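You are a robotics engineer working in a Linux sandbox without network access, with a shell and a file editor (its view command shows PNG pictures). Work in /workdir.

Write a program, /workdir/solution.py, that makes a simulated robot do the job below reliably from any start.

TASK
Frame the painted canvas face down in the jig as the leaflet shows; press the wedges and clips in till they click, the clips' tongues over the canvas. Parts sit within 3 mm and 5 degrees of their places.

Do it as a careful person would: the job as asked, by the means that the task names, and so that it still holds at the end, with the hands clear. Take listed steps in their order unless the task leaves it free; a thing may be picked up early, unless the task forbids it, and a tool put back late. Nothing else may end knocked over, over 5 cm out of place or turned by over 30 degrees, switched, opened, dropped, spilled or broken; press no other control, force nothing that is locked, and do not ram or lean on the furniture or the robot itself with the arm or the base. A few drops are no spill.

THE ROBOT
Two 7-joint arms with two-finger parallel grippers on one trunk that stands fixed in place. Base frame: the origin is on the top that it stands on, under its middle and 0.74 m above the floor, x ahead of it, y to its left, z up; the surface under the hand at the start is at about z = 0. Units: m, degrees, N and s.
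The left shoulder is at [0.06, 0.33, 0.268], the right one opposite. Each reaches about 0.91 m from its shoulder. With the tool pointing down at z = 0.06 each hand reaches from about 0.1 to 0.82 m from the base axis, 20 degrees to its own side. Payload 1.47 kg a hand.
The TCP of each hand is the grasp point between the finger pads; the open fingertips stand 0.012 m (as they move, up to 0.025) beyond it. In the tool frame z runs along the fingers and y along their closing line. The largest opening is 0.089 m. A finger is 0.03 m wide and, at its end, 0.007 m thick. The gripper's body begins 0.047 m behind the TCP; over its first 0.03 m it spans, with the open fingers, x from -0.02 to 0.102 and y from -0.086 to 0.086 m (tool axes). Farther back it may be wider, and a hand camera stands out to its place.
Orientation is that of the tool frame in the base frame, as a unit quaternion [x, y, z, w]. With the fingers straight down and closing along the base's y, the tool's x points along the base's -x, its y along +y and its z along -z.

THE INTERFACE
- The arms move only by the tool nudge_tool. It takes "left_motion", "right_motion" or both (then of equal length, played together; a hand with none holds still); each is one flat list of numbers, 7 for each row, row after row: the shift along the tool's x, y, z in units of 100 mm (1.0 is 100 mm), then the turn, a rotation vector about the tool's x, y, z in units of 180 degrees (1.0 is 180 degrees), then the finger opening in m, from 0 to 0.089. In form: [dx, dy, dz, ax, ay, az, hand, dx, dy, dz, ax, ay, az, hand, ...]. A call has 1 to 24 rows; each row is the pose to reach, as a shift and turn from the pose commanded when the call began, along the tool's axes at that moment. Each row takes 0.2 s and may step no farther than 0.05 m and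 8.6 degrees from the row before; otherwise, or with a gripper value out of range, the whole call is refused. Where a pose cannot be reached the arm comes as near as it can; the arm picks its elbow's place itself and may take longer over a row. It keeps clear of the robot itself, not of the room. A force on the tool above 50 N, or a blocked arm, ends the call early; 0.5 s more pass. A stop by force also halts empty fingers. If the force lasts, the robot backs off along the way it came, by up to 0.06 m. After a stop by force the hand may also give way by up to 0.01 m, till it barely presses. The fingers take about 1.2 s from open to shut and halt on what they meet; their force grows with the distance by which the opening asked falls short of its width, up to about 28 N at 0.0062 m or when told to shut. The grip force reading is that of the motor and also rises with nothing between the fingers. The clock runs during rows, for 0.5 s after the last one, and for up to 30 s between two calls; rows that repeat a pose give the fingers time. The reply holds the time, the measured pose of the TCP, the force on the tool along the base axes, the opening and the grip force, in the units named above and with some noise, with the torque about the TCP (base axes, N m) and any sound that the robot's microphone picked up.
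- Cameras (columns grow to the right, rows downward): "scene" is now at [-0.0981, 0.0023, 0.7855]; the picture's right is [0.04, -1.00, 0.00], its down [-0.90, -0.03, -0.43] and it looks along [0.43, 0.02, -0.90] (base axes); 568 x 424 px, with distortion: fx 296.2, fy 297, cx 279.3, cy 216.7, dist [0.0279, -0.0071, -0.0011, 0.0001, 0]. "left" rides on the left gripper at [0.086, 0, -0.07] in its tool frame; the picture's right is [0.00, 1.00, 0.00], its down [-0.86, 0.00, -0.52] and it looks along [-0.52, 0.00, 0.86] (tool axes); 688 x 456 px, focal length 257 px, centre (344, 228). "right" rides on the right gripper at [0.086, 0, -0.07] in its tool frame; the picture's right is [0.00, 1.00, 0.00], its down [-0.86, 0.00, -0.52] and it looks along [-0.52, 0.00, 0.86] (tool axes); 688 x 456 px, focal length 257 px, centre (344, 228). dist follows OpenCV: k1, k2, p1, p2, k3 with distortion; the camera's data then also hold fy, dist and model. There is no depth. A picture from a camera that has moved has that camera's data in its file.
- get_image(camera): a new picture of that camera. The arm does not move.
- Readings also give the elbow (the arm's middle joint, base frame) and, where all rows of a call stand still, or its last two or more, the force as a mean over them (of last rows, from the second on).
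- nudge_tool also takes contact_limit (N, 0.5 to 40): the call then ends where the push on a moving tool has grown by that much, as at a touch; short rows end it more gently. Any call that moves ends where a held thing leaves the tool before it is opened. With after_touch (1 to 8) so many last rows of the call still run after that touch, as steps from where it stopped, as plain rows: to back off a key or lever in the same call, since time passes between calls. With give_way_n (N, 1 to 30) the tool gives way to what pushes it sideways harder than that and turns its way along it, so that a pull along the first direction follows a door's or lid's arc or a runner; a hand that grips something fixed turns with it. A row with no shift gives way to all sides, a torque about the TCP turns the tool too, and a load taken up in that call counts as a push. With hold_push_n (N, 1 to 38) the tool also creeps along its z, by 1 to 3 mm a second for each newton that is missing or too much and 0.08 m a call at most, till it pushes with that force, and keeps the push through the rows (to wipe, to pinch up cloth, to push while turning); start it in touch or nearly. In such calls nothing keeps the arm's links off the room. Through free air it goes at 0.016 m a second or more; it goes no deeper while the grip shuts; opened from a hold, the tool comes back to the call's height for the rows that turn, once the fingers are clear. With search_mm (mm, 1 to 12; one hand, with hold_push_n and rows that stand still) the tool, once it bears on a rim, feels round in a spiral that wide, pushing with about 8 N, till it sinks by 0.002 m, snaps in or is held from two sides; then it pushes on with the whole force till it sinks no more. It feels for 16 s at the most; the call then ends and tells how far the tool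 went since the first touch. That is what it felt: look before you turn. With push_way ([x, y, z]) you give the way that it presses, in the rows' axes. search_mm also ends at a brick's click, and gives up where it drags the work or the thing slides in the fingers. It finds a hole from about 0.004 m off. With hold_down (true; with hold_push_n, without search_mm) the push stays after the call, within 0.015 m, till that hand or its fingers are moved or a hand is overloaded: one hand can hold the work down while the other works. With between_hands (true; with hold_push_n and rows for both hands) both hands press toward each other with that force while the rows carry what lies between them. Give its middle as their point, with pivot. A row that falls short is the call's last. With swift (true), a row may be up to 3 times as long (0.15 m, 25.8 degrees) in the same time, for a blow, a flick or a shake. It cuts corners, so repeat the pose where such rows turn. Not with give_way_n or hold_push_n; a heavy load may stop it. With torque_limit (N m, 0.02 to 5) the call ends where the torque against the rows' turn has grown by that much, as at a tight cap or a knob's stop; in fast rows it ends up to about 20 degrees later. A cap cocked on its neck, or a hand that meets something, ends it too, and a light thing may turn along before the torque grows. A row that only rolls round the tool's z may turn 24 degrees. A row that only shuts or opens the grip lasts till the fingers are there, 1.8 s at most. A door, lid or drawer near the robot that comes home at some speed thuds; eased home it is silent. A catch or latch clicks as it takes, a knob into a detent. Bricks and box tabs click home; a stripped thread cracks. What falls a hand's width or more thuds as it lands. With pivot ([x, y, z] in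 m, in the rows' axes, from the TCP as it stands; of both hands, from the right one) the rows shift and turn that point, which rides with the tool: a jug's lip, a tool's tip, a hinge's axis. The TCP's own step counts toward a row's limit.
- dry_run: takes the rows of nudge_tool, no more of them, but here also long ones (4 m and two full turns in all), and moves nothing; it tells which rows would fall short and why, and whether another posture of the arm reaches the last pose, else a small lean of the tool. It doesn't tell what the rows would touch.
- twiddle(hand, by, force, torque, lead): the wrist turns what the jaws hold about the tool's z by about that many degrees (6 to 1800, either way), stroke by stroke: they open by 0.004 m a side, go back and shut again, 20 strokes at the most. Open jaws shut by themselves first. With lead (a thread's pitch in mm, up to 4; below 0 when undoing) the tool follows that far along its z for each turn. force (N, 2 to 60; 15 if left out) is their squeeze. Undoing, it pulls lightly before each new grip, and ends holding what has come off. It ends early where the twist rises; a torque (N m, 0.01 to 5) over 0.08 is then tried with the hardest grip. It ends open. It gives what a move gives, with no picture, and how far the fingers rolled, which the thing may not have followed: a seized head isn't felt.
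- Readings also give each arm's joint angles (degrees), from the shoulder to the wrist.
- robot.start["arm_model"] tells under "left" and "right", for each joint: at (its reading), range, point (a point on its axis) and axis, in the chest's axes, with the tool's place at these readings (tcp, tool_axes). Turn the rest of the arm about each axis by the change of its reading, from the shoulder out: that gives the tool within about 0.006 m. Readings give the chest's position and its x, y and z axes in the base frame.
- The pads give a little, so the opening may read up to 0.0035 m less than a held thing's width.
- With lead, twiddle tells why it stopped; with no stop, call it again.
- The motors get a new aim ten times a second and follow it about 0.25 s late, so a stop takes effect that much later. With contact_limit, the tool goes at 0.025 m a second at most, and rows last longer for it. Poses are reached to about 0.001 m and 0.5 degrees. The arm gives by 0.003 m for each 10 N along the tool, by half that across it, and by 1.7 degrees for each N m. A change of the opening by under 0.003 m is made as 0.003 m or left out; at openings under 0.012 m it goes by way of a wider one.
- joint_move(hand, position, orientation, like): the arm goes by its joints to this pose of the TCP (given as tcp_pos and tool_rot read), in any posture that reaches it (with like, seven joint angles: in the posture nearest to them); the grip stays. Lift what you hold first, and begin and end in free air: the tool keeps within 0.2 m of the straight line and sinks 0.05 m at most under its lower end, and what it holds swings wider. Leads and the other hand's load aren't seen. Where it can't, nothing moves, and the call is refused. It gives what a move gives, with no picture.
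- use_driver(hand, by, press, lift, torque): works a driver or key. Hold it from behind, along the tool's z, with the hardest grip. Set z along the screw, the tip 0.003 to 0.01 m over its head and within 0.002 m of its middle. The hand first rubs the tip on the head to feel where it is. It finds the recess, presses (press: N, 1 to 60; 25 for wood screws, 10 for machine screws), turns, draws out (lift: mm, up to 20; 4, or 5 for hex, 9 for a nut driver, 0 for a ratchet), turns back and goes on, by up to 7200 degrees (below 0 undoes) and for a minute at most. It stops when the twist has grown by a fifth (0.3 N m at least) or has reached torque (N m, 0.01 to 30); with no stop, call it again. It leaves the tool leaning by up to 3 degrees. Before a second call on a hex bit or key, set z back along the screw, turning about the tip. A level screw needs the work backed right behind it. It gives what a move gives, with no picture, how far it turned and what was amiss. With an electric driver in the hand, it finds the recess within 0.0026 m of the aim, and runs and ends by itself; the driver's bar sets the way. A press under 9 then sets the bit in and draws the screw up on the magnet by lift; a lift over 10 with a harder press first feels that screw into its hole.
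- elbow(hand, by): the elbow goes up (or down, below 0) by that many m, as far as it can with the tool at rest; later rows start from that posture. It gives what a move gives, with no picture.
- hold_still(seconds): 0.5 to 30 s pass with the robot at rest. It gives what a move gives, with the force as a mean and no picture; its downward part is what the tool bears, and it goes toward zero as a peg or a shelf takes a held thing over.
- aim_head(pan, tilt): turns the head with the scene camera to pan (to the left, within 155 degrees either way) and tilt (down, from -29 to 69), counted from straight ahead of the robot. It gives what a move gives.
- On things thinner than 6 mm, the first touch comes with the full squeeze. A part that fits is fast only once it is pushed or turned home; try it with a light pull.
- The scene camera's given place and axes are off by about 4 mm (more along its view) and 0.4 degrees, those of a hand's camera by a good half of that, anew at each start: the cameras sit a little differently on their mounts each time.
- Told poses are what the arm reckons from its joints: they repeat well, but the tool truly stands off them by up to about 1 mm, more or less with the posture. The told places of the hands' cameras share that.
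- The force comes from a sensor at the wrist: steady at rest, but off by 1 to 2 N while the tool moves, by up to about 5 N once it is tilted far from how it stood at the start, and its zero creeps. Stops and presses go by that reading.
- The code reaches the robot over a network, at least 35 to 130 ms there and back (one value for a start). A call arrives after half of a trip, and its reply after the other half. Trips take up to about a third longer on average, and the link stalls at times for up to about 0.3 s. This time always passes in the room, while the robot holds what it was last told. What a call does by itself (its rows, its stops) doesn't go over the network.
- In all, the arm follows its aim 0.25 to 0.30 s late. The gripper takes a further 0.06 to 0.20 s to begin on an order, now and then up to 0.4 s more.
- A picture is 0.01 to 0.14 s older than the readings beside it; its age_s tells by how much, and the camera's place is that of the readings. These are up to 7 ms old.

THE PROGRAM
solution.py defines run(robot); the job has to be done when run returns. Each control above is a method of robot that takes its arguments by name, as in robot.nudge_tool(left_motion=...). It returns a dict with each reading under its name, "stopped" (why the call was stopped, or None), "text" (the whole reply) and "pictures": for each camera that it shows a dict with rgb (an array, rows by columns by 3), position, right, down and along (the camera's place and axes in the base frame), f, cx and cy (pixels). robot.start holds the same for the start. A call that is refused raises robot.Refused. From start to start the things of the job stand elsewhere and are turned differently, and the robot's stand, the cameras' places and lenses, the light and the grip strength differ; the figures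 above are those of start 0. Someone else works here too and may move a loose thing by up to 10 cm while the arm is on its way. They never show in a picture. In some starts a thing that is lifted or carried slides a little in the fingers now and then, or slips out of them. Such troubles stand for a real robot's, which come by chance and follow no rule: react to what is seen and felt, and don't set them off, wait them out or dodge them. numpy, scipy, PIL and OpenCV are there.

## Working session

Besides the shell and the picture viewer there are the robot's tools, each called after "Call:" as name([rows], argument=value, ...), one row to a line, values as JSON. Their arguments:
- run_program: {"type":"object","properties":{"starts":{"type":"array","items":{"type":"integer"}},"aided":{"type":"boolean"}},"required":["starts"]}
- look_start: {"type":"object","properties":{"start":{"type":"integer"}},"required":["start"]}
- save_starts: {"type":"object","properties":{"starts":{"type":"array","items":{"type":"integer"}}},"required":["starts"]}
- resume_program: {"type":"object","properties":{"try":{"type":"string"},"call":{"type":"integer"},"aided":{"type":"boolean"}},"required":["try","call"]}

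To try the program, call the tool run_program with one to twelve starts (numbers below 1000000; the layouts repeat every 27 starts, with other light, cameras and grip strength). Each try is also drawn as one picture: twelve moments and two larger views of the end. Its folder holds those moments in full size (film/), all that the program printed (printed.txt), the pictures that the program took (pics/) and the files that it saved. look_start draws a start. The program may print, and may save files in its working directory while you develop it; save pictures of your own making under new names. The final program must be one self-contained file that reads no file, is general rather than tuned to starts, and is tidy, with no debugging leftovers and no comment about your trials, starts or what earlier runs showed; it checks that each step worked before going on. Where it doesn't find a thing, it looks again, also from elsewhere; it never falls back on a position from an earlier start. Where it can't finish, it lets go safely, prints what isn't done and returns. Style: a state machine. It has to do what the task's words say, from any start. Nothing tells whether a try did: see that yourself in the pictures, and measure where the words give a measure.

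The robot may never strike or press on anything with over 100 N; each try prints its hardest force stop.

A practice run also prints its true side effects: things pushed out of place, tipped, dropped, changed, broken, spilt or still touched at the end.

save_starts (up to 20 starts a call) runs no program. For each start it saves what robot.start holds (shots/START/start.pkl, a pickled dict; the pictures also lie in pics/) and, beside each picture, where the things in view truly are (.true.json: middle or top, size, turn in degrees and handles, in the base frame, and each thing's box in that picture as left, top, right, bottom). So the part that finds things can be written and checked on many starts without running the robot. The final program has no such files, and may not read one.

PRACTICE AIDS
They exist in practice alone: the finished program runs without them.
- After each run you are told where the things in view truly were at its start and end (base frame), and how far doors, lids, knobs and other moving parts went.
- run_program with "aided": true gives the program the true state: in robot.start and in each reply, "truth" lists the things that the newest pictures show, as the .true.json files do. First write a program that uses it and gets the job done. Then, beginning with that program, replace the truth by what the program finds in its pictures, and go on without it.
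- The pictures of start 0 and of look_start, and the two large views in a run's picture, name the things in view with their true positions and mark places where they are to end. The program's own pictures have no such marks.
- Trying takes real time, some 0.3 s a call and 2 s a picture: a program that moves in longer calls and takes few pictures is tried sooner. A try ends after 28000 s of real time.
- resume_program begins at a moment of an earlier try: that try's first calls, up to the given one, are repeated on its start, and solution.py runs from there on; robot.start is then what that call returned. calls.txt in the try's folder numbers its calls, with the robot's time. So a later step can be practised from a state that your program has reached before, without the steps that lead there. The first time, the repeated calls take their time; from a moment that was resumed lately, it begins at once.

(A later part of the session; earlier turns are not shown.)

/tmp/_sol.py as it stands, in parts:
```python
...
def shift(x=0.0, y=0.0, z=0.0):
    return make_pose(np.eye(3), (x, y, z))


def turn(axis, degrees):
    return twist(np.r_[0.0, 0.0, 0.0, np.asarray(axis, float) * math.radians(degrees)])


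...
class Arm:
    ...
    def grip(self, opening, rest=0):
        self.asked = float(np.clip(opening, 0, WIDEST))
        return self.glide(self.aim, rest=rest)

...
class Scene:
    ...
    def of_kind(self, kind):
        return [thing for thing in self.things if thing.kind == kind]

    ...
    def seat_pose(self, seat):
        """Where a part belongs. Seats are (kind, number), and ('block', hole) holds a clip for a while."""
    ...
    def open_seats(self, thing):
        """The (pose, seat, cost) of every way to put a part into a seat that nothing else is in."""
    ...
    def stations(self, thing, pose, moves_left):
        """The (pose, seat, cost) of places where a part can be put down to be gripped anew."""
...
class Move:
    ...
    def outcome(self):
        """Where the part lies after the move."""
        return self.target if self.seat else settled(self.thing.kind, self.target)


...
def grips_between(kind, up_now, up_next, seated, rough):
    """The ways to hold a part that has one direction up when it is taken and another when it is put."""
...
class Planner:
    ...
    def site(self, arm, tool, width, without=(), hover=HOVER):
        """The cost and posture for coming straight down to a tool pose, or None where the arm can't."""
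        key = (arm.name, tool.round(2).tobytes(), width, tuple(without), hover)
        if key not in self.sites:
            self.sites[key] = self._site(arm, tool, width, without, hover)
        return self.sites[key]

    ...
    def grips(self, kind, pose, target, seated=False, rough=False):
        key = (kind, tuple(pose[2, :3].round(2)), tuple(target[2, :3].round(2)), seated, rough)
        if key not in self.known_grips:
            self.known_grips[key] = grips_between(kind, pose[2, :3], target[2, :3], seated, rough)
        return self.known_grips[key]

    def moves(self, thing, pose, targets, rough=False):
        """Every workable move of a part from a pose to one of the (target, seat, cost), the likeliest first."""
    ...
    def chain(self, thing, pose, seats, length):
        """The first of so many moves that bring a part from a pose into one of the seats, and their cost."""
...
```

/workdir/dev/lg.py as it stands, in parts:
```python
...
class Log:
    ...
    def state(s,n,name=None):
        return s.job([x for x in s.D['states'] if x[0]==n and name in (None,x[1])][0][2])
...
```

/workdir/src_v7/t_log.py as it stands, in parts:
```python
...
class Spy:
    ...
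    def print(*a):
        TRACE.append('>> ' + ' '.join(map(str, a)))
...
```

Call:
run_program(starts=[14,20,24,25,26,48], aided=true)

```text
start 14: the program ran to its end; ended at 880 s after 470 calls; force stops 0; side effects: none; picture: runs/050_start14/film.png
truly, at the start (base frame, m): 
truly, at the end (base frame, m): frame molding middle [0.217, 0.201, 0.021], turned -90.0 degrees; frame molding middle [0.394, 0.2, 0.021], turned 90.0 degrees; frame molding middle [0.305, 0.112, 0.021], turned 0.0 degrees; frame molding middle [0.306, 0.289, 0.021], turned 180.0 degrees; painted canvas middle [0.305, 0.2, 0.028], turned -90.0 degrees; corner wedge middle [0.217, 0.289, 0.027], turned 0.0 degrees; canvas clip middle [0.387, 0.2, 0.031], turned 90.0 degrees; corner wedge middle [0.216, 0.112, 0.027], turned -90.0 degrees; canvas clip middle [0.306, 0.282, 0.031], turned -180.0 degrees; corner wedge middle [0.394, 0.111, 0.027], turned 0.0 degrees; canvas clip middle [0.305, 0.119, 0.031], turned 0.0 degrees; corner wedge middle [0.394, 0.289, 0.027], turned 90.0 degrees; canvas clip middle [0.224, 0.201, 0.031], turned -90.0 degrees; clip block middle [0.35, 0.62, 0.007], turned -90.0 degrees

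calls 470 looks 77 cpu 78 troubles 0

start 20: the program ran to its end; ended at 861 s after 465 calls; force stops 0; side effects: none; picture: runs/050_start20/film.png
truly, at the start (base frame, m): frame molding middle [0.299, -0.008, 0.009], turned -179.0 degrees; frame molding middle [0.315, 0.058, 0.009], turned 180.0 degrees; frame molding middle [0.366, -0.389, 0.009], turned -158.0 degrees; painted canvas middle [0.39, -0.639, 0.013], turned -88.0 degrees; corner wedge middle [0.502, 0.22, 0.008], turned -44.0 degrees; canvas clip middle [0.107, 0.041, 0.008], turned -93.0 degrees; corner wedge middle [0.102, -0.104, 0.008], turned -62.0 degrees; canvas clip middle [0.45, -0.036, 0.008], turned 86.0 degrees; corner wedge middle [0.246, 0.31, 0.008], turned -138.0 degrees; canvas clip middle [0.519, 0.062, 0.008], turned -167.0 degrees; corner wedge middle [0.183, 0.152, 0.008], turned -31.0 degrees; canvas clip middle [0.245, 0.151, 0.008], turned 27.0 degrees; framing leaflet middle [0.602, -0.204, 0.133], turned -89.0 degrees; clip block middle [0.35, 0.22, 0.007], turned -90.0 degrees; felt pad middle [0.39, -0.639, 0.002], turned -88.0 degrees
truly, at the end (base frame, m): frame molding middle [0.306, -0.112, 0.021], turned -180.0 degrees; frame molding middle [0.394, -0.2, 0.021], turned 90.0 degrees; frame molding middle [0.305, -0.289, 0.021], turned 0.0 degrees; frame molding middle [0.217, -0.201, 0.021], turned -90.0 degrees; painted canvas middle [0.305, -0.2, 0.028], turned -90.0 degrees; corner wedge middle [0.394, -0.111, 0.027], turned -89.0 degrees; canvas clip middle [0.223, -0.201, 0.031], turned -91.0 degrees; corner wedge middle [0.394, -0.289, 0.027], turned -179.0 degrees; canvas clip middle [0.305, -0.282, 0.031], turned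 0.0 degrees; corner wedge middle [0.217, -0.111, 0.027], turned 1.0 degrees; canvas clip middle [0.306, -0.118, 0.031], turned 180.0 degrees; corner wedge middle [0.216, -0.29, 0.027], turned 90.0 degrees; canvas clip middle [0.387, -0.2, 0.031], turned 90.0 degrees; felt pad middle [0.389, -0.639, 0.002], turned -88.0 degrees; brush rest middle [0.415, 0.85, 0.007], turned -90.0 degrees
Trouble: the fingers met something above the moulding
calls 465 looks 77 cpu 73 troubles 1

start 24: the program ran to its end; ended at 887 s after 496 calls; force stops 0; side effects: none; picture: runs/050_start24/film.png
truly, at the start (base frame, m): frame molding middle [0.315, 0.035, 0.009], turned 180.0 degrees; frame molding middle [0.292, 0.113, 0.009], turned -174.0 degrees; frame molding middle [0.227, -0.343, 0.009], turned 173.0 degrees; frame molding middle [0.328, -0.433, 0.009], turned 10.0 degrees; painted canvas middle [0.277, -0.603, 0.013], turned -83.0 degrees; corner wedge middle [0.067, 0.088, 0.008], turned 17.0 degrees; canvas clip middle [0.356, 0.337, 0.008], turned 24.0 degrees; corner wedge middle [0.109, -0.007, 0.008], turned 124.0 degrees; canvas clip middle [0.593, 0.172, 0.008], turned 162.0 degrees; corner wedge middle [0.475, 0.166, 0.008], turned 135.0 degrees; canvas clip middle [0.38, 0.206, 0.008], turned -167.0 degrees; corner wedge middle [0.436, 0.398, 0.008], turned 24.0 degrees; canvas clip middle [0.061, 0.162, 0.008], turned -169.0 degrees; framing leaflet middle [0.559, -0.1, 0.133], turned -83.0 degrees; clip block middle [0.35, 0.27, 0.007], turned -90.0 degrees
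truly, at the end (base frame, m): frame molding middle [0.306, -0.062, 0.021], turned -180.0 degrees; frame molding middle [0.394, -0.15, 0.021], turned 90.0 degrees; frame molding middle [0.217, -0.151, 0.021], turned -90.0 degrees; frame molding middle [0.306, -0.239, 0.021], turned 0.0 degrees; painted canvas middle [0.305, -0.15, 0.028], turned -90.0 degrees; corner wedge middle [0.217, -0.24, 0.027], turned 90.0 degrees; canvas clip middle [0.306, -0.068, 0.031], turned -180.0 degrees; corner wedge middle [0.217, -0.062, 0.027], turned -180.0 degrees; canvas clip middle [0.387, -0.15, 0.031], turned 90.0 degrees; corner wedge middle [0.395, -0.239, 0.027], turned -180.0 degrees; canvas clip middle [0.306, -0.232, 0.031], turned 0.0 degrees; corner wedge middle [0.394, -0.061, 0.027], turned -90.0 degrees; canvas clip middle [0.224, -0.151, 0.031], turned -90.0 degrees; felt pad middle [0.277, -0.603, 0.002], turned -83.0 degrees; brush rest middle [0.415, 0.9, 0.007], turned -90.0 degrees
Trouble: the clip is not in the fingers
calls 496 looks 76 cpu 69 troubles 1

start 25: the program ran to its end; ended at 924 s after 516 calls; force stops 0; side effects: none; picture: runs/050_start25/film.png
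truly, at the start (base frame, m): frame molding middle [0.237, 0.111, 0.009], turned 9.0 degrees; frame molding middle [0.339, 0.183, 0.009], turned -1.0 degrees; frame molding middle [0.22, -0.238, 0.009], turned -1.0 degrees; frame molding middle [0.307, -0.322, 0.009], turned 5.0 degrees; painted canvas middle [0.283, -0.497, 0.013], turned -75.0 degrees; corner wedge middle [0.505, 0.353, 0.008], turned -81.0 degrees; canvas clip middle [0.211, 0.253, 0.008], turned 143.0 degrees; corner wedge middle [0.454, 0.418, 0.008], turned -179.0 degrees; canvas clip middle [0.148, 0.409, 0.008], turned 29.0 degrees; corner wedge middle [0.353, 0.255, 0.008], turned 38.0 degrees; canvas clip middle [0.141, 0.481, 0.008], turned 173.0 degrees; corner wedge middle [0.298, 0.475, 0.008], turned -176.0 degrees; canvas clip middle [0.222, 0.315, 0.01], turned -103.0 degrees; framing leaflet middle [0.558, -0.106, 0.133], turned -91.0 degrees; blue watercolor pan middle [0.285, 0.958, 0.008], turned -84.0 degrees; brush rest middle [0.365, 1.0, 0.007], turned -90.0 degrees
truly, at the end (base frame, m): frame molding middle [0.167, -0.05, 0.021], turned -90.0 degrees; frame molding middle [0.256, -0.139, 0.021], turned 0.0 degrees; frame molding middle [0.256, 0.038, 0.021], turned 180.0 degrees; frame molding middle [0.344, -0.05, 0.021], turned 90.0 degrees; painted canvas middle [0.255, -0.05, 0.028], turned 0.0 degrees; corner wedge middle [0.344, 0.039, 0.027], turned -89.0 degrees; canvas clip middle [0.256, 0.032, 0.031], turned -180.0 degrees; corner wedge middle [0.167, 0.039, 0.027], turned -180.0 degrees; canvas clip middle [0.256, -0.132, 0.031], turned 0.0 degrees; corner wedge middle [0.345, -0.139, 0.027], turned 0.0 degrees; canvas clip middle [0.337, -0.05, 0.031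], turned 90.0 degrees; corner wedge middle [0.167, -0.139, 0.027], turned -91.0 degrees; canvas clip middle [0.281, 0.139, 0.01], turned 90.0 degrees; clip block middle [0.312, 0.345, 0.007], turned -99.0 degrees; felt pad middle [0.282, -0.497, 0.002], turned -75.0 degrees; framing leaflet middle [0.558, -0.106, 0.133], turned -91.0 degrees

calls 516 looks 100 cpu 103 troubles 0

start 26: the program ran to its end; ended at 973 s after 535 calls; force stops 0; side effects: none; picture: runs/050_start26/film.png
truly, at the start (base frame, m): 
truly, at the end (base frame, m): frame molding middle [0.306, -0.112, 0.021], turned -180.0 degrees; frame molding middle [0.394, -0.2, 0.021], turned 90.0 degrees; frame molding middle [0.305, -0.289, 0.021], turned 0.0 degrees; frame molding middle [0.217, -0.201, 0.021], turned -90.0 degrees; painted canvas middle [0.306, -0.2, 0.028], turned -90.0 degrees; corner wedge middle [0.394, -0.289, 0.027], turned 0.0 degrees; canvas clip middle [0.223, -0.201, 0.031], turned -91.0 degrees; corner wedge middle [0.394, -0.111, 0.027], turned -90.0 degrees; canvas clip middle [0.387, -0.2, 0.031], turned 90.0 degrees; corner wedge middle [0.217, -0.112, 0.027], turned 0.0 degrees; canvas clip middle [0.306, -0.118, 0.031], turned -180.0 degrees; corner wedge middle [0.216, -0.29, 0.027], turned -90.0 degrees; canvas clip middle [0.305, -0.282, 0.031], turned 0.0 degrees; felt pad middle [0.428, -0.625, 0.002], turned -85.0 degrees; blue watercolor pan middle [0.335, 0.808, 0.008], turned -84.0 degrees; brush rest middle [0.415, 0.85, 0.007], turned -90.0 degrees
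Trouble: the moulding is not held as it should be
Trouble: the moulding is not in the fingers
Trouble: the wedge does not go into its seat
calls 535 looks 86 cpu 84 troubles 3

start 48: the program ran to its end; ended at 813 s after 453 calls; force stops 0; side effects: none; picture: runs/050_start48/film.png
truly, at the start (base frame, m): frame molding middle [0.252, 0.063, 0.009], turned 1.0 degrees; frame molding middle [0.323, 0.172, 0.009], turned 176.0 degrees; frame molding middle [0.346, -0.254, 0.009], turned -3.0 degrees; frame molding middle [0.321, -0.345, 0.009], turned 6.0 degrees; painted canvas middle [0.292, -0.511, 0.013], turned -86.0 degrees; corner wedge middle [0.117, 0.23, 0.008], turned 42.0 degrees; canvas clip middle [0.447, 0.416, 0.008], turned -179.0 degrees; corner wedge middle [0.467, 0.14, 0.008], turned -156.0 degrees; canvas clip middle [0.252, 0.412, 0.008], turned -61.0 degrees; corner wedge middle [0.279, 0.241, 0.008], turned 44.0 degrees; canvas clip middle [0.125, 0.145, 0.008], turned 170.0 degrees; corner wedge middle [0.37, 0.117, 0.008], turned 171.0 degrees; canvas clip middle [0.551, 0.19, 0.008], turned -158.0 degrees; framing leaflet middle [0.591, -0.124, 0.133], turned -96.0 degrees; clip block middle [0.35, 0.32, 0.007], turned -90.0 degrees
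truly, at the end (base frame, m): frame molding middle [0.306, -0.189, 0.021], turned 0.0 degrees; frame molding middle [0.306, -0.012, 0.021], turned 180.0 degrees; frame molding middle [0.217, -0.1, 0.021], turned -90.0 degrees; frame molding middle [0.394, -0.101, 0.021], turned 90.0 degrees; painted canvas middle [0.305, -0.1, 0.028], turned -90.0 degrees; corner wedge middle [0.216, -0.189, 0.027], turned 90.0 degrees; canvas clip middle [0.306, -0.018, 0.031], turned -180.0 degrees; corner wedge middle [0.217, -0.011, 0.027], turned -180.0 degrees; canvas clip middle [0.387, -0.101, 0.031], turned 91.0 degrees; corner wedge middle [0.395, -0.189, 0.027], turned 0.0 degrees; canvas clip middle [0.306, -0.182, 0.031], turned 0.0 degrees; corner wedge middle [0.394, -0.012, 0.027], turned 90.0 degrees; canvas clip middle [0.223, -0.1, 0.031], turned -90.0 degrees; felt pad middle [0.292, -0.511, 0.002], turned -86.0 degrees; clip block middle [0.345, 0.32, 0.007], turned -90.0 degrees
Trouble: the fingers met something above the moulding
calls 453 looks 77 cpu 72 troubles 1
```

```bash
cd /workdir/dev; ./ts.sh '050_start25' '050_start26'; cat ../runs/050_start25/printed.txt | tail; grep -n "== approach" ../runs/050_start25/trace.txt | tail -8; tail -60 ../runs/050_start25/trace.txt | cut -c1-170
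```

```text
050_start25  |48 mo(337,184)>mo3 l c0.1 |68 mo(237,111)>mo2 r c0.2 |88 mo(308,-319)>mo0 l c0.7 |109 mo(221,-238)>mo1 l c1.9 |126 we(504,354)>we0 l12 c1.0 |150 we(352,256)>we3 l12 c1.0 |173 we(453,419)>we1 l12 c1.0 |197 we(297,475)>we2 l12 c1.9 |220 ca(285,-494)>ca0 r c0.2 |238 cl(138,482)>bl0 l36 c4.5 |259 cl(379,334)>cl0 l16 c0.1 |282 cl(210,254)>bl0 l36 c4.6 |301 cl(399,332)>cl1 r16 c5.3 |326 cl(144,412)>mat l36 c13.5 |343 cl(280,141)>bl1 l36 c4.5 |363 cl(326,344)>cl3 l16 c0.4 |386 cl(220,315)>mat r16 c8.7 |405 cl(280,140)>mat r36 c3.2 |419 cl(280,140)>mat r36 c3.2 S1 |435 cl(280,140)>mat r36 c3.2 |449 cl(281,140)>mat r36 c3.2 |463 cl(280,140)>mat r36 c3.2 S20
050_start26  |47 mo(280,4)>mo2 r c0.0 |65 mo(127,81)>mo1 r c0.8 |83 mo(275,-393)>mo0 r c1.9 |101 mo(228,-481)>mat r c6.5 !moulding is not held as it should be !moulding is not in the fingers |115 mo(81,-640)>mo3 r c2.5 |134 we(354,83)>we1 r12 c0.9 |157 we(410,73)>we2 l12 c0.9 f-2.5 t1 t2 t3 t4 f-1.9 t5 t6 t7 t8 t9 t10 t11 !wedge does not go into its seat |226 we(242,162)>we0 r12 c1.0 |250 we(558,231)>we2 l12 c5.0 |274 we(411,73)>we3 l22 c5.9 |297 ca(427,-626)>ca0 r c0.1 t1 |320 cl(294,158)>bl0 r36 c4.6 |339 cl(280,225)>cl2 r16 c0.2 f2.2 |361 cl(354,-678)>bl0 r36 c4.3 |364 cl(400,280)>bl0 l36 c5.1 |383 cl(269,230)>cl1 r16 c0.2 |407 cl(568,74)>mat l36 c8.5 |423 cl(300,0)>bl0 r36 c4.6 |444 cl(279,224)>cl0 l16 c1.1 |469 cl(369,-55)>mat r36 c10.3 |486 cl(300,0)>bl0 r36 c5.5 |505 cl(278,224)>cl3 r16 c2.0 

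calls 516 looks 100 cpu 103 troubles 0
544:== approach @343 cpu53 clip [280. 141.   8.]->('block', 1) left w36 cost4.5
577:== approach @363 cpu54 clip [326. 344.  16.]->('clip', 3) left w16 cost0.4
617:== approach @386 cpu61 clip [220. 315.  10.]->[270. 140.] right w16 cost8.7
646:== approach @405 cpu64 clip [280. 140.  10.]->[270. 140.] right w36 cost3.2
670:== approach @419 cpu67 clip [280. 140.  10.]->[270. 140.] right w36 cost3.2
698:== approach @435 cpu71 clip [280. 140.  10.]->[270. 140.] right w36 cost3.2
722:== approach @449 cpu73 clip [281. 140.  10.]->[270. 140.] right w36 cost3.2
746:== approach @463 cpu75 clip [280. 140.  10.]->[270. 140.] right w36 cost3.2
488 look right
== choose @488 cpu82
== search @488 cpu84
489 t869 joint r  p[ 331.5 -473.4  146. ] F[-0.5 -0.8 -0.3] w44.9  
490 look right
== choose @490 cpu84
== search @490 cpu85
491 t872 joint r  p[ 131.  -511.7  142.9] F[-0.6 -0.8 -0.1] w44.9  
492 look right
== choose @492 cpu85
== search @492 cpu86
493 t878 joint r  p[ 192.1 -207.   199.8] F[-0.5 -0.7 -0.3] w44.9  
494 look right
== choose @494 cpu86
== search @494 cpu88
495 t880 joint r  p[ 324.8 -246.3  146. ] F[-0.4 -0.8 -0.3] w44.9  
496 look right
== choose @496 cpu88
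== search @496 cpu89
== choose @496 cpu89
== search @496 cpu90
== choose @496 cpu90
== search @496 cpu91
497 t886 joint r  p[324.2  -6.3 145.9] F[-0.6 -0.9 -0.1] w44.9  
498 look right
== choose @498 cpu91
== search @498 cpu92
499 t890 joint r  p[124.8  -5.4 146.2] F[-0.4 -0.6 -0.1] w44.9  
500 look right
== choose @500 cpu92
== search @500 cpu94
501 t894 joint r  p[ 265.8 -240.7  238.6] F[-0.6 -0.7 -0.3] w44.9  
502 t896 joint r  p[ 301.3 -621.3  330.3] F[-0.3 -0.9  0. ] w44.9  
503 t899 joint l  p[191.7 203.1 198.2] F[-0.1  0.1  1.1] w0.0  
504 look left
== choose @504 cpu94
== search @504 cpu95
505 t902 joint l  p[324.5 242.3 144.2] F[-0.1  0.2  0.3] w0.0  
506 look left
== choose @506 cpu96
== search @506 cpu97
507 t906 joint l  p[523.2 242.9 143.8] F[-0.1  0.4  0.4] w0.0  
508 look left
== choose @508 cpu97
== search @508 cpu98
509 t909 joint l  p[524.  481.3 144.5] F[0.  0.1 0.6] w0.0  
510 look left
== choose @510 cpu98
== search @510 cpu99
511 t912 joint l  p[323.8 480.8 144.2] F[0.1 0.6 0.5] w0.0  
512 look left
== choose @512 cpu100
== search @512 cpu101
513 t917 joint l  p[101.9 527.5 132.5] F[0.6 0.9 0.7] w0.0  
514 look left
== choose @514 cpu101
== search @514 cpu102
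515 t924 joint l  p[273.2 139.3 143.9] F[0.1 0.5 0.3] w0.0  
516 look left
== choose @516 cpu102
```

View /workdir/runs/050_start25/film.png

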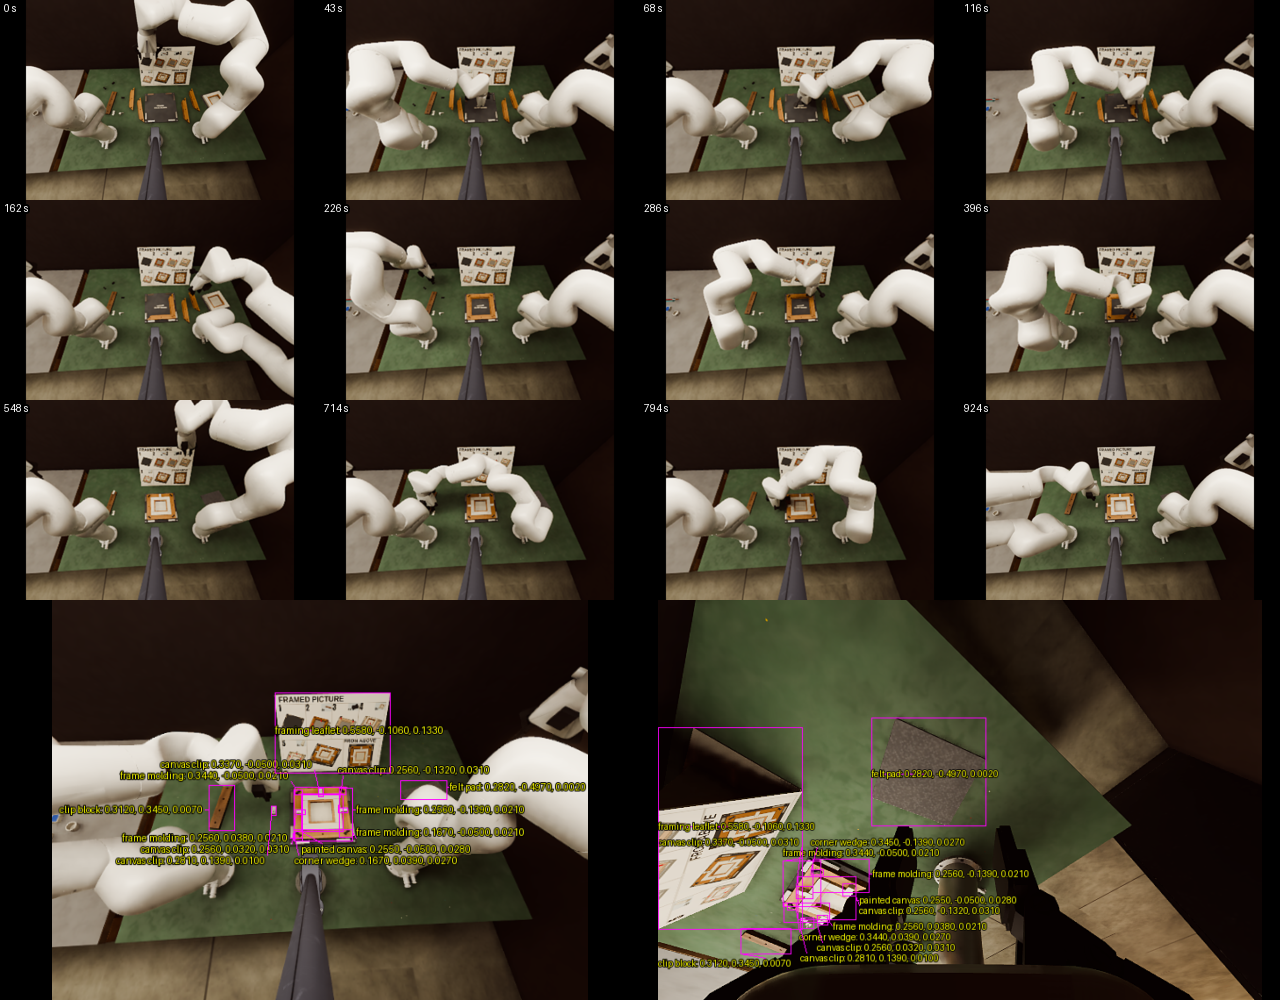

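```bash
cd /workdir/dev; sed -n 617,700p ../runs/050_start25/trace.txt | cut -c1-150; sed -n 275,345p ../src/e_scene.py; cat p2.py | head -40; cat lg.py
```

```text
== approach @386 cpu61 clip [220. 315.  10.]->[270. 140.] right w16 cost8.7
387 t703 nudge r  p[ 300.8 -621.7  330.2] F[-0.2 -0.7 -0.3] w24.8  
388 t705 joint l  p[363.6 262.3 221.1] F[0.2 0.1 0.9] w0.0  
389 t708 joint l  p[301.1 618.  329.6] F[0.  0.1 0.5] w0.0  
390 t711 joint r  p[ 441.6 -204.1  203.8] F[-0.4 -0.7 -0.1] w24.8  
391 t714 joint r  p[231.7 310.9  77.4] F[-0.5 -0.5 -0.3] w24.8  
392 look right
== grasp @392 cpu62
393 t716 nudge r  p[232.8 312.8  62.8] F[-0.8 -0.8  0. ] w24.8  
394 t719 nudge r cont=3.0 p[232.7 312.5  31.3] F[-0.5 -0.2  0.5] w24.8 TOUCH 
395 t720 nudge r  p[232.6 312.4  32.5] F[-0.2 -0.6 -0.1] w24.8  
396 t722 nudge r  p[232.6 312.5  32.5] F[-0.2 -0.6 -0.2] w16.1  
== carry @396 cpu62
397 t724 nudge r  p[232.7 312.6  62.3] F[-0.5 -0.6 -0.2] w16.1  
398 t727 joint r  p[316.6 238.1  70.7] F[-0.2 -0.6 -0.1] w16.1  
399 t729 joint r  p[270.7 139.2  77.7] F[-0.2  0.  -0.1] w16.1  
== sight @399 cpu62
400 look right
>> held clip [0. 0. 0. 0. 0. 0.] 1.0 err [ 0.79 -1.47  0.34]
== set_down @400 cpu62
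401 t730 nudge r  p[270.4 138.6  57.3] F[-0.2 -0.5  0. ] w16.1  
402 t734 nudge r cont=3.0 p[270.  138.8  32.3] F[-0.3 -0.8  0.7] w16.1 TOUCH 
== release @402 cpu62
403 t735 nudge r  p[270.  138.9  32.2] F[-0.3 -0.7  0.3] w24.8  
404 t737 nudge r  p[270.1 138.3  80.4] F[-0.5 -0.5  0. ] w24.8  
== check @404 cpu62
405 look right
>> put True [ 0.49 -0.22  0.    0.    0.    0.22] 0.87
== choose @405 cpu62
== approach @405 cpu64 clip [280. 140.  10.]->[270. 140.] right w36 cost3.2
406 t740 nudge r  p[270.  138.4  80.2] F[-0.5 -0.4  0. ] w44.9  
407 t746 joint r  p[281.5 133.7  74.2] F[-0.3 -0.7  0. ] w44.9  
408 look right
== grasp @408 cpu64
409 t747 nudge r  p[280.8 134.9  59.2] F[-0.4 -0.7 -0.3] w44.9  
410 t750 nudge r cont=3.0 p[281.1 134.4  26.3] F[-0.5 -0.5  0. ] w44.9  
411 t753 nudge r  p[281.  134.2  26.2] F[-0.4 -0.4  0.3] w36.1  
== carry @411 cpu64
412 t754 nudge r  p[281.3 134.6  55.9] F[-0.8 -0.5 -0.2] w36.1  
413 t755 joint r  p[280.9 133.1  73.7] F[-0.5 -0.8 -0.2] w36.1  
== sight @413 cpu64
414 look right
>> held clip [0. 0. 0. 0. 0. 0.] 1.0 err [ 0.79 -1.47  0.34]
== set_down @414 cpu64
415 t756 nudge r  p[280.7 132.8  51.2] F[-0.5 -0.6 -0.2] w36.1  
416 t760 nudge r cont=3.0 p[281.1 133.8  26. ] F[-0.6 -0.6  0.4] w36.1 TOUCH 
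== release @416 cpu64
417 t761 nudge r  p[281.1 133.7  25.9] F[-0.5 -0.6 -0.1] w44.9  
418 t762 nudge r  p[281.1 133.6  74.4] F[-0.5 -0.6 -0.2] w44.9  
== check @418 cpu64
419 look right
>> put True [ 0.24 -0.23 -0.   -0.   -0.   -0.2 ] 0.71
== choose @419 cpu65
== approach @419 cpu67 clip [280. 140.  10.]->[270. 140.] right w36 cost3.2
420 t766 nudge r  p[281.  133.7  74.2] F[-0.6 -0.7 -0.2] w44.9  
421 t766 joint r  p[281.  133.7  74.2] F[-0.5 -0.6 -0.2] w44.9  
422 look right
== grasp @422 cpu67
423 t768 nudge r  p[281.2 133.8  59.2] F[-0.5 -0.5 -0.4] w44.9  
424 t771 nudge r cont=3.0 p[281.4 133.7  26.2] F[-0.7 -0.5  0. ] w44.9  
425 t773 nudge r  p[281.4 133.7  26.2] F[-0.6 -0.5  0.3] w36.1  
== carry @425 cpu67
426 t774 nudge r  p[281.6 133.8  56.3] F[-0.3 -0.4 -0.1] w36.1  
427 t775 joint r  p[281.2 133.4  74.2] F[-0.5 -0.6 -0.5] w36.1  
== sight @427 cpu67
428 look right
>> held clip [0. 0. 0. 0. 0. 0.] 1.0 err [ 0.79 -1.47  0.34]
== set_down @428 cpu67
429 t777 nudge r  p[280.8 133.4  51.5] F[-0.6 -0.6  0.1] w36.1  
430 t780 nudge r cont=3.0 p[280.8 133.4  26.4] F[-0.5 -0.9  0. ] w36.1 TOUCH 
== release @430 cpu67
431 t781 nudge r  p[280.8 133.4  26.4] F[-0.5 -0.9 -0.1] w44.9  
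432 t783 nudge r  p[280.8 133.4  74.1] F[-0.3 -0.6 -0.1] w44.9  
== check @432 cpu67
433 look right
>> put True [ 0.11 -0.13 -0.   -0.   -0.    0.05] 0.71
== choose @433 cpu67
== search @433 cpu68
434 t785 joint r  p[281.  146.1 146.8] F[-0.3 -0.5 -0.3] w44.9  
435 look right
== choose @435 cpu69
== approach @435 cpu71 clip [280. 140.  10.]->[270. 140.] right w36 cost3.2
436 t788 nudge r  p[281.2 146.  146.3] F[-0.2 -0.6 -0.3] w44.9  
437 t790 joint r  p[281.4 133.4  74.4] F[-0.5 -0.3 -0.2] w44.9  
        self.posts += [box((arm.base[0] - 115, arm.base[0]), arm.base[1] + (-30, 30) * np.ones(2), (0, 70))
                       for arm in arms]
        self.posts.append(prism(circle(52), 0, 800, circle(60, -50)))
        self.trunk = Solids.around(self.posts)
        # The robot keeps its fingers well away from the feet of its arms.
        self.fixed = Solids.around(self.posts + [prism(circle(80, *arm.base[:2]), 0, 95) for arm in arms])
        self.cells = box(np.arange(-60, 760, 20), np.arange(-900, 901, 20), (0,))
        self.on_mat = np.zeros(len(self.cells), bool)

    def of_kind(self, kind):
        return [thing for thing in self.things if thing.kind == kind]

    def one(self, kind):
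        return max(self.of_kind(kind), key=lambda thing: thing.score, default=None)

    def merit(self, thing):
        """A thing's score, less for a toppled wedge, which the shadow of an upright one can resemble."""
        return thing.score - (thing.kind == 'wedge' and abs(thing.pose[2, 2]) < 0.9) * (0.02 if self.upset else 0.15)

    def missing(self):
        """The kinds of which too few have been found for certain."""
        sure = [thing.kind for thing in self.things
                if thing.kind not in SMALL or thing.seat or self.merit(thing) > GOOD_MATCH]
        return [kind for kind, count in COUNTS.items() if sure.count(kind) < count]

    def seated(self, seat):
        return next((thing for thing in self.things if thing.seat == seat), None)

    def seat_pose(self, seat):
        """Where a part belongs. Seats are (kind, number), and ('block', hole) holds a clip for a while."""
        kind, number = seat
        if kind == 'block':
            return self.one('block').pose @ shift(BLOCK_HOLES[number], 0, BLOCK_TOP)
        if kind == 'moulding':
            return self.one('jig').pose @ QUARTERS[number] @ shift(0, -FRAME_HALF - 0.1, PLATE_TOP)
        sides = [self.seated(('moulding', k)).pose for k in range(4)]
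        if kind == 'clip':
            return sides[number] @ shift(0, HOLE_INSET, BACK_TOP) @ turn(Z, 90)
        if kind == 'wedge':
            inset = POCKET_ALONG / 2 ** 0.5
            return mean_pose([sides[number] @ shift(FRAME_HALF - inset, inset, POCKET_FLOOR) @ turn(Z, 45),
                              sides[(number + 1) % 4] @ shift(inset - FRAME_HALF, inset, POCKET_FLOOR) @ turn(Z, -45)])
        return mean_pose([side @ shift(0, FRAME_HALF, LIP_TOP) @ quarter.T for side, quarter in zip(sides, QUARTERS)])

    def open_seats(self, thing):
        """The (pose, seat, cost) of every way to put a part into a seat that nothing else is in."""
        kind, loose = thing.kind, [other for other in self.things if other.loose and other is not thing]
        seats = [(kind, number) for number in range(COUNTS[kind]) if not self.seated((kind, number))]
        return [(pose, seat, 4.0 * self.snags.count(seat))
                for seat in seats for pose in likenesses(kind, self.seat_pose(seat))
                if all(other.distance(apply(shift(z=lift) @ pose, thing.shape.skin)) > -2.5
                       for other in loose for lift in (0, 8, 16))]

    def stations(self, thing, pose, moves_left):
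        """The (pose, seat, cost) of places where a part can be put down to be gripped anew."""
        kind, places = thing.kind, []
        if kind == 'clip' and self.one('block') and pose[2, 2] < 0.95:
            for hole in range(len(BLOCK_HOLES)):
                seat = self.seat_pose(('block', hole))
                if all(other is thing or other.kind == 'block' or other.distance(seat[None, :3, 3] + 6 * Z) > 32
                       for other in self.things):
                    places += [(seat @ turn(Z, heading), ('block', hole), 0.0) for heading in range(0, 360, 30)]
        ups = [up for up in RESTS.get(kind, [Z])[:4] if moves_left > 1 or up[2] > 0.95]
        if kind == 'wedge':     # it is righted by way of its side, and tips over the last part of each quarter turn
            ups = [unit(up + 0.4 * pose[2, :3]) for up in ([Z] if max(abs(pose[2, 1]), pose[2, 2]) > 0.7 else [Y, -Y])]
        return places + self.mat_places(thing, ups)

    def mat_places(self, thing, ups):
        """The (pose, seat, cost) of ways to lay a part on bare mat with one of these directions up."""
        return [(shift(*spot) @ turn(Z, heading) @ resting(thing.kind, up), None, 2 + 0.3 * rank)
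                for rank, spot in enumerate(self.free_spots(thing, thing.shape.radius + 30) if ups else [])
# offline planner over all truth layouts, compact
from p1 import *
import multiprocessing as mp, io
def one(k):
    sc=layout(k);pl=Planner(sc);t0=time.time();out='%d %s'%(k,sc.missing() or '')
    park={a:a.joints for a in sc.arms};tmax=0
    for kind in ('moulding','wedge','canvas','clip'):
        for _ in range(20):
            loose=[t for t in sc.of_kind(kind) if not t.seat or t.seat[0]=='block']
            loose.sort(key=lambda t:t.seat is None)
            if not loose or (kind!='moulding' and len([t for t in sc.of_kind('moulding') if t.seat])<4): break
            t=time.time();pl.forget();m=None
            m=pl.next_move(kind);n=0
            tmax=max(tmax,time.time()-t)
            if not m: out+=' STUCK %s %s'%(kind,[t.middle.round()[:2] for t in loose]);break
            a=m.arm;a.width=m.grip.width;note=''
            try:
                pl.path(a,m.pick,pl.outline(a));a.joints=m.pick
                pl.path(a,m.place,pl.outline(a,(m.thing.shape,inverse(m.grip.pose))),[m.thing],True)
            except Trouble as e: note=' NOPATH'
            a.joints=park[a]
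            lean=[round(math.degrees(math.acos(-(p@m.grip.pose)[2,2]))) for p in (m.thing.pose,m.target)]
            if note or m.seat is None or (m.cost>5 and m.seat[0]!='block') or m.cost>8:
                out+=' |%s%s n%d %s%s w%.0f l%d,%d%s c%.0f%s'%(kind[:2],tuple(map(int,m.thing.middle[:2])),n,a.name[0],m.seat[0][:2] if m.seat else 'mat',m.grip.width,*lean,' ROUGH'*m.grip.pinch.rough,m.cost,note)
            m.thing.pose,m.thing.seat=m.target,m.seat
    return out+' T%d/%d'%(tmax,time.time()-t0)
if __name__=='__main__':
    for o in mp.Pool(2).imap(one,map(int,sys.argv[1:])): print(o,flush=True)
from tr import *
from PIL import Image
exec(open('/workdir/src/t_log.py').read().split('STATES =')[0].replace('np.set_printoptions','#'))
class Log:
    def __init__(s,run):
        s.dir=sorted(glob.glob('/workdir/runs/%s*'%run))[0]; s.D=pickle.load(open(s.dir+'/log.pkl','rb'))
        s.looks={l['n']:l for l in s.D['looks']}
        s.files=sorted(glob.glob(s.dir+'/pics/*_left.png')+glob.glob(s.dir+'/pics/*_right.png'),key=lambda f:int(os.path.basename(f).split('_')[0]))
        s.files=[f for f in s.files if not os.path.basename(f).startswith('000_')][-len(s.looks):]
        s.files=dict(zip(s.looks,s.files))
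    def job(s,snap):
        rb=Rb();rb.start=s.D['start'];j=Job(rb);restore(j,snap);return j
    def state(s,n,name=None):
        return s.job([x for x in s.D['states'] if x[0]==n and name in (None,x[1])][0][2])
    def at(s,n,job=None):
        l=s.looks[n];j=job or s.job(l['snap']);a=next(a for a in j.arms if a.name==l['arm'])
        cam=l['told']@a.mount;a.pose=shift(*-a.error)@l['told'];a.width=l['opening']
        pic=dict(rgb=np.array(Image.open(s.files[n]).convert('RGB')),right=cam[:3,0],down=cam[:3,1],along=cam[:3,2],position=cam[:3,3]/1000,f=l['focal'],cx=l['centre'][0]+.5,cy=l['centre'][1]+.5)
        return j,View(a,pic)
    def after(s,n):
        return s.job([x for x in s.D['states'] if x[0]>=n][0][2])
    def truth(s,n): return s.looks[n]['truth']
def zoom(view,things,centre,half=60,scale=5,screens=(),dots=True):
    c=view.project(np.asarray(centre,float))[0];u0,v0=int(c[0]-half),int(c[1]-half)
    im=cv2.warpAffine(bgr(dict(rgb=view.rgb)),np.array([[scale,0,(.5-u0)*scale-.5],[0,scale,(.5-v0)*scale-.5]]),(int(2*half*scale),)*2,flags=cv2.INTER_CUBIC)
    im=(255*(im/255.)**0.7).astype(np.uint8)
    for t in things if dots else []:
        e=match_edges(view,t.shape,t.pose,2,screens)
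        if len(e.points):
            for u,v in (view.project(e.points)[0]+.5-(u0,v0))*scale: cv2.circle(im,(int(u),int(v)),1,(255,255,0),-1)
    return im
def d6(a,b): return untwist(inverse(a)@b)*[1,1,1,57.3,57.3,57.3]
```

```bash
cd /workdir/; cat src/b_shapes.py
```

```text
# ------------------------------------------------------------------ the things of the job

PLATE_TOP, STOP_TOP = 12.0, 19.1
FRAME_HALF, BACK_WIDTH, BACK_TOP, LIP_TOP = 107.0, 30.0, 17.25, 7.0
POCKET_ALONG, POCKET_FLOOR, HOLE_INSET = 25.5, 7.3, 15.0
WEDGE_HEIGHT, PIN_LENGTH, CLIP_TOP = 15.0, 8.0, 12.0
CANVAS_HALF, CANVAS_OPENING, CANVAS_DEPTH, PAD_TOP = 75.6, 42.5, 17.0, 4.0
BLOCK_TOP, BLOCK_HOLES = 14.0, (-77.5, -26.0, 26.0, 77.5)
QUARTERS = [turn(Z, 90 * k) for k in range(4)]


def jig_shape():
    """A plate with two stops on each side; the origin is under its middle."""
    plate = box((-123.6, 123.6), (-123.6, 123.6), (0, PLATE_TOP))
    section = [(107.4, PLATE_TOP), (120.5, PLATE_TOP), (120.5, STOP_TOP), (109, STOP_TOP), (107.4, 16.3)]
    stops = [apply(quarter, [(x, side * y, z) for x, z in section for y in (50, 99.7)])
             for quarter in QUARTERS for side in (-1, 1)]
    return Shape([plate] + stops, 4.0)


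def moulding_shape():
    """Back up and rebate toward +y; the origin is under the middle of the outer edge."""
    def mitred(width):
        return [(s * (FRAME_HALF - y), y) for s in (-1, 1) for y in (0, width)]

    def from_corner(along, deep):
        return np.array([FRAME_HALF - (along + deep) / 2 ** 0.5, (along - deep) / 2 ** 0.5])

    near_neck, far_neck = (from_corner(POCKET_ALONG + s * 3.25, 0) for s in (-1, 1))
    near_end, far_end = (from_corner(POCKET_ALONG + s * 6.2, 11.25) for s in (-1, 1))
    foot, inner, mirror = np.array([near_end[0], 0]), mitred(BACK_WIDTH)[3], np.array([-1, 1])
    tip = np.array([(FRAME_HALF, 0), near_neck, near_end, foot])
    bands = [np.array([foot, near_end, far_end]), np.array([far_end, far_neck, inner])]
    tops = [tip, tip * mirror] + [np.r_[band, band * mirror] for band in bands]
    lower = [prism(mitred(37), 0, LIP_TOP), prism(mitred(BACK_WIDTH), LIP_TOP, POCKET_FLOOR)]
    return Shape(lower + [prism(top, POCKET_FLOOR, BACK_TOP) for top in tops], 2.0,
                 lines=loop(circle(3.3, 0, HOLE_INSET, 16), BACK_TOP),
                 coarse=[lower[0], prism(mitred(BACK_WIDTH), LIP_TOP, BACK_TOP)])


def wedge_shape():
    """A bow tie along x with a bevelled foot; the origin is under its waist."""
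    outline = np.array([(0, -2.9), (0, 2.9), (10.85, -5.8), (10.85, 5.8)])
    foot = np.array([(0, -1.9), (0, 1.9), (9.8, -4.5), (9.8, 4.5)])
    half = np.r_[prism(outline, 2.7, WEDGE_HEIGHT), np.c_[foot, np.zeros(4)]]
    halves = [half, half * (-1, 1, 1)]
    return Shape(halves, 1.0, coarse=[np.concatenate(halves)])


def canvas_shape():
    """Face down; the origin is in the middle of the painted face."""
    outer, inner = CANVAS_HALF, CANVAS_OPENING
    bar = prism([(outer, -outer), (outer, outer), (inner, inner), (inner, -inner)], 4.5, CANVAS_DEPTH)
    return Shape([box((-outer, outer), (-outer, outer), (0, 4.5))] + [apply(q, bar) for q in QUARTERS],
                 3.0, lines=loop(circle(50.3 * 2 ** 0.5, sides=4), CANVAS_DEPTH))


def clip_shape():
    """Tongue along +x and pin down; the origin is at the root of the pin."""
    body, tongue = box((-8, 8), (-8, 8), (0, CLIP_TOP)), box((8, 28), (-8, 8), (7.5, 10.4))
    pin = np.r_[prism(circle(2.3), -6, 0), prism(circle(1.0), -PIN_LENGTH, -6)]
    return Shape([body, tongue, pin], 1.0, coarse=[body, tongue, box((-2, 2), (-2, 2), (-PIN_LENGTH, 0))])


def block_shape():
    """A bar along x with four holes that hold clips upright."""
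    holes = [line for x in BLOCK_HOLES for line in loop(circle(3.8, x, sides=16), BLOCK_TOP)]
    return Shape([box((-99.4, 99.4), (-19.5, 19.5), (0, BLOCK_TOP))], 3.0, lines=holes)


def leaflet_shape():
    """A board that leans back toward +x on a prop; the origin is in the middle of its foot."""
    board = [(x + thick, y, z) for x, z in ((0, 0), (147, 264)) for y in (-211, 211) for thick in (0, 3)]
    return Shape([board], 10.0, coarse=[board + [(200, y, 0) for y in (-211, 211)]])


SHAPES = {'jig': jig_shape(), 'moulding': moulding_shape(), 'wedge': wedge_shape(),
          'canvas': canvas_shape(), 'clip': clip_shape(), 'block': block_shape(),
          'leaflet': leaflet_shape(), 'pad': Shape([box((-87.5, 87.5), (-87.5, 87.5), (0, PAD_TOP))], 6.0)}
SYMMETRIES = {'jig': QUARTERS, 'canvas': QUARTERS, 'pad': QUARTERS,
              'wedge': QUARTERS[::2], 'block': QUARTERS[::2]}


def likenesses(kind, pose):
    """All poses in which a thing of this kind looks the same as in the given one."""
    return [pose @ symmetry for symmetry in SYMMETRIES.get(kind, QUARTERS[:1])]


def nearest_likeness(kind, pose, reference):
    return max(likenesses(kind, pose), key=lambda p: np.trace(p[:3, :3].T @ reference[:3, :3]))


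# ------------------------------------------------------------------ the hand, in the tool frame

WIDEST, FINGER_HALF, FINGER_THICK, PAD_LENGTH = 89.0, 15.0, 7.3, 37.0


def tip_reach(opening):
    """How far the fingertips stand beyond the TCP; the fingers swing on parallel links."""
    return math.sqrt(55.0 ** 2 - (opening / 2 - 9.0) ** 2) - 30.0


def finger_corners(opening):
    """The tip, pad, knuckle and links of both fingers, each as the corners of a convex solid."""
    gap, tip, wide = opening / 2, tip_reach(opening), (-FINGER_HALF, FINGER_HALF)
    pieces = [box(wide, (gap, gap + FINGER_THICK), (tip - 18, tip)),
              box(wide, (gap, gap + 12), (tip - PAD_LENGTH, tip - 17)),
              box((-12, 12), (gap + 2, gap + 17), (tip - 50, tip - PAD_LENGTH)),
              np.r_[box((-12, 12), (gap + 2, gap + 17), (tip - 48,)),
                    box((-12, 12), (12, 62 + gap / 4), (-53, -70))]]
    return [piece * (1, side, 1) for piece in pieces for side in (-1, 1)]


def grid_over(corners, step):
    """Points over the faces of the box that holds these corners."""
    low, high = corners.min(axis=0), corners.max(axis=0)
    points = box(*[np.linspace(a, b, int((b - a) / step) + 2) for a, b in zip(low, high)])
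    return points[((points == low) | (points == high)).any(axis=1)]


HAND_BODY = np.concatenate([grid_over(box((-20, 102), (-48, 48), (-77, -47)), 25),
                            grid_over(box((-38, 104), (-48, 48), (-150, -77)), 35),
                            grid_over(box((-38, 38), (-64, 64), (-140, -77)), 35),
                            grid_over(box((-57, -38), (-19, 19), (-140, -81)), 20)])


@functools.lru_cache(maxsize=200)
def hand_points(opening, step):
    """Points over the whole hand, at most step apart on the fingertips."""
    pieces = finger_corners(opening)
    links = [piece[:4] + share * (piece[4::2] - piece[:4]) for piece in pieces[6:] for share in (0.5, 1)]
    return np.concatenate([grid_over(piece, step) for piece in pieces[:2]]
                          + [grid_over(piece, 2.5 * step) for piece in pieces[2:6]]
                          + pieces[6:] + links + [HAND_BODY])
```

```bash
cd /workdir/dev; cat > t76.py <<'P'
from lg import *
import time
L=Log('050_start25');j=L.state(405,'choose');sc,pl=j.scene,j.planner
print('banned',len(pl.banned))
t=[t for t in sc.of_kind('clip') if t.loose][0]
print(t.pose.round(2),t.perched,t.tumbled)
seats=sc.open_seats(t);print([(s[0][:3,3].round(),s[1]) for s in seats])
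for hole in range(4):
  for h in range(0,360,90):
    p=sc.seat_pose(('block',hole))@turn(Z,h)
    m=pl.chain(t,p,seats,1);print(hole,h,m and (m.arm.name,round(m.cost,1),m.grip.width))
for g in pl.grips('clip',p,seats[0][0],True):
    print(g.width,round(g.cost,1),[ (pl.site(a,shift(z=g.short)@seats[0][0]@g.pose,g.width,[t]) or [None])[0] for a in sc.arms])
P
python3 t76.py
```

```text
banned 0
[[  1.    -0.     0.   270.49]
 [ -0.    -1.     0.   140.22]
 [  0.    -0.    -1.    12.  ]
 [  0.     0.     0.     1.  ]] False False
[(array([163., -48.,  29.]), ('clip', 2))]
0 0 ('left', np.float64(5.6), 16.0)
0 90 ('right', np.float64(3.1), 16.0)
0 180 ('left', np.float64(7.0), 16.0)
0 270 ('left', np.float64(1.7), 16.0)
1 0 ('left', np.float64(0.4), 16.0)
1 90 ('left', np.float64(0.6), 16.0)
1 180 ('left', np.float64(0.4), 16.0)
1 270 ('left', np.float64(0.4), 16.0)
2 0 ('left', np.float64(2.6), 16.0)
2 90 ('right', np.float64(2.0), 16.0)
2 180 ('left', np.float64(2.0), 16.0)
2 270 ('left', np.float64(1.8), 16.0)
3 0 None
3 90 None
3 180 ('left', np.float64(3.3), 16.0)
3 270 ('left', np.float64(3.7), 16.0)
16.0 0.0 [np.float64(0.0), np.float64(0.0)]
16.0 0.0 [np.float64(0.0), np.float64(0.0)]
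16.0 0.0 [np.float64(0.0), np.float64(0.0)]
16.0 0.0 [np.float64(0.0), np.float64(0.0)]
16.0 0.7 [np.float64(0.0), np.float64(0.0)]
16.0 0.7 [np.float64(0.0), np.float64(0.0)]
16.0 0.7 [np.float64(0.0), np.float64(0.0)]
16.0 0.7 [np.float64(0.0), np.float64(0.0)]
16.0 0.7 [None, None]
16.0 0.7 [np.float64(0.08616212210686214), None]
16.0 0.7 [None, None]
16.0 0.7 [np.float64(0.08616212210686214), None]
16.0 1.4 [np.float64(0.0), np.float64(0.0)]
16.0 1.4 [np.float64(0.0), np.float64(0.0)]
16.0 1.4 [np.float64(0.0), np.float64(0.0)]
16.0 1.4 [np.float64(0.0), np.float64(0.0)]
16.0 1.4 [None, None]
16.0 1.4 [None, None]
16.0 1.4 [None, None]
16.0 1.4 [None, None]
16.0 2.1 [np.float64(0.0), np.float64(0.0)]
16.0 2.1 [np.float64(0.0), np.float64(0.0)]
16.0 2.1 [np.float64(0.0), np.float64(0.0)]
16.0 2.1 [np.float64(0.0), np.float64(0.0)]
16.0 2.1 [None, None]
16.0 2.1 [None, None]
16.0 2.1 [None, None]
16.0 2.1 [None, None]
16.0 2.8 [np.float64(0.2476520724622029), np.float64(0.0)]
16.0 2.8 [None, None]
16.0 2.8 [np.float64(0.2476520724622029), np.float64(0.0)]
16.0 2.8 [None, None]
16.0 2.8 [None, None]
16.0 2.8 [None, None]
16.0 2.8 [None, None]
16.0 2.8 [None, None]
16.0 3.5 [np.float64(0.4136693407366989), np.float64(0.035550988805565176)]
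16.0 3.5 [None, None]
16.0 3.5 [np.float64(0.4136693407366989), np.float64(0.035550988805565176)]
16.0 3.5 [None, None]
16.0 3.5 [None, None]
16.0 3.5 [None, None]
16.0 3.5 [None, None]
16.0 3.5 [None, None]
36.0 0.5 [None, None]
36.0 0.5 [None, None]
36.0 0.5 [None, None]
36.0 0.5 [None, None]
36.0 1.2 [None, None]
36.0 1.2 [None, None]
36.0 1.2 [None, None]
36.0 1.2 [None, None]
36.0 1.2 [None, None]
36.0 1.2 [None, None]
36.0 1.2 [None, None]
36.0 1.2 [None, None]
36.0 1.9 [None, None]
36.0 1.9 [None, None]
36.0 1.9 [None, None]
36.0 1.9 [None, None]
36.0 1.9 [None, None]
36.0 1.9 [None, None]
36.0 1.9 [None, None]
36.0 1.9 [None, None]
36.0 2.6 [None, None]
36.0 2.6 [None, None]
36.0 2.6 [None, None]
36.0 2.6 [None, None]
36.0 2.6 [None, None]
36.0 2.6 [None, None]
36.0 2.6 [None, None]
36.0 2.6 [None, None]
36.0 3.3 [None, None]
36.0 3.3 [None, None]
36.0 3.3 [None, None]
36.0 3.3 [None, None]
36.0 3.3 [None, None]
36.0 3.3 [None, None]
36.0 3.3 [None, None]
36.0 3.3 [None, None]
36.0 4.0 [None, None]
36.0 4.0 [None, None]
36.0 4.0 [None, None]
36.0 4.0 [None, None]
36.0 4.0 [None, None]
36.0 4.0 [None, None]
36.0 4.0 [None, None]
36.0 4.0 [None, None]
```

```bash
cd /workdir/dev; cat > t76.py <<'P'
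from lg import *
import time
L=Log('050_start25');j=L.state(405,'choose');sc,pl=j.scene,j.planner
t=[t for t in sc.of_kind('clip') if t.loose][0]
seats=sc.open_seats(t)
for up in (Y,-Y,X):
    gs=grips_between('clip',t.pose[2,:3],up,False,False);print(up,len(gs),sorted({(g.width,round(g.cost,1)) for g in gs}))
n=0
for m in pl.moves(t,t.pose,sc.stations(t,t.pose,2)):
    n+=1
    if n<12: print(m.target[2,:3].round(),m.target[:2,3].round(),m.arm.name,m.grip.width,round(m.cost,1),m.outcome[2,:3].round(),bool(pl.chain(t,m.outcome,seats,2)))
print(n)
P
python3 t76.py
```

```text
[0. 1. 0.] 0 []
[-0. -1. -0.] 0 []
[1. 0. 0.] 2 [(16.0, np.float64(1.2))]
[ 0.  0. -1.] [270. 140.] right 16.0 2.0 [ 0.  0. -1.] False
[ 0.  0. -1.] [270. 140.] right 16.0 2.0 [ 0.  0. -1.] False
[ 0.  0. -1.] [270. 140.] left 16.0 2.4 [ 0.  0. -1.] False
[ 0.  0. -1.] [270. 140.] left 16.0 2.4 [ 0.  0. -1.] False
[ 0.  0. -1.] [273. 133.] right 16.0 2.1 [ 0.  0. -1.] False
[ 0.  0. -1.] [273. 133.] right 16.0 2.4 [ 0.  0. -1.] False
[ 0.  0. -1.] [273. 133.] left 16.0 2.4 [ 0.  0. -1.] False
[ 0.  0. -1.] [273. 133.] left 16.0 2.4 [ 0.  0. -1.] False
[ 0.  0. -1.] [280. 130.] right 16.0 2.2 [ 0.  0. -1.] False
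[ 0.  0. -1.] [280. 130.] right 16.0 2.6 [ 0.  0. -1.] False
[ 0.  0. -1.] [280. 130.] left 16.0 2.4 [ 0.  0. -1.] False
827
```

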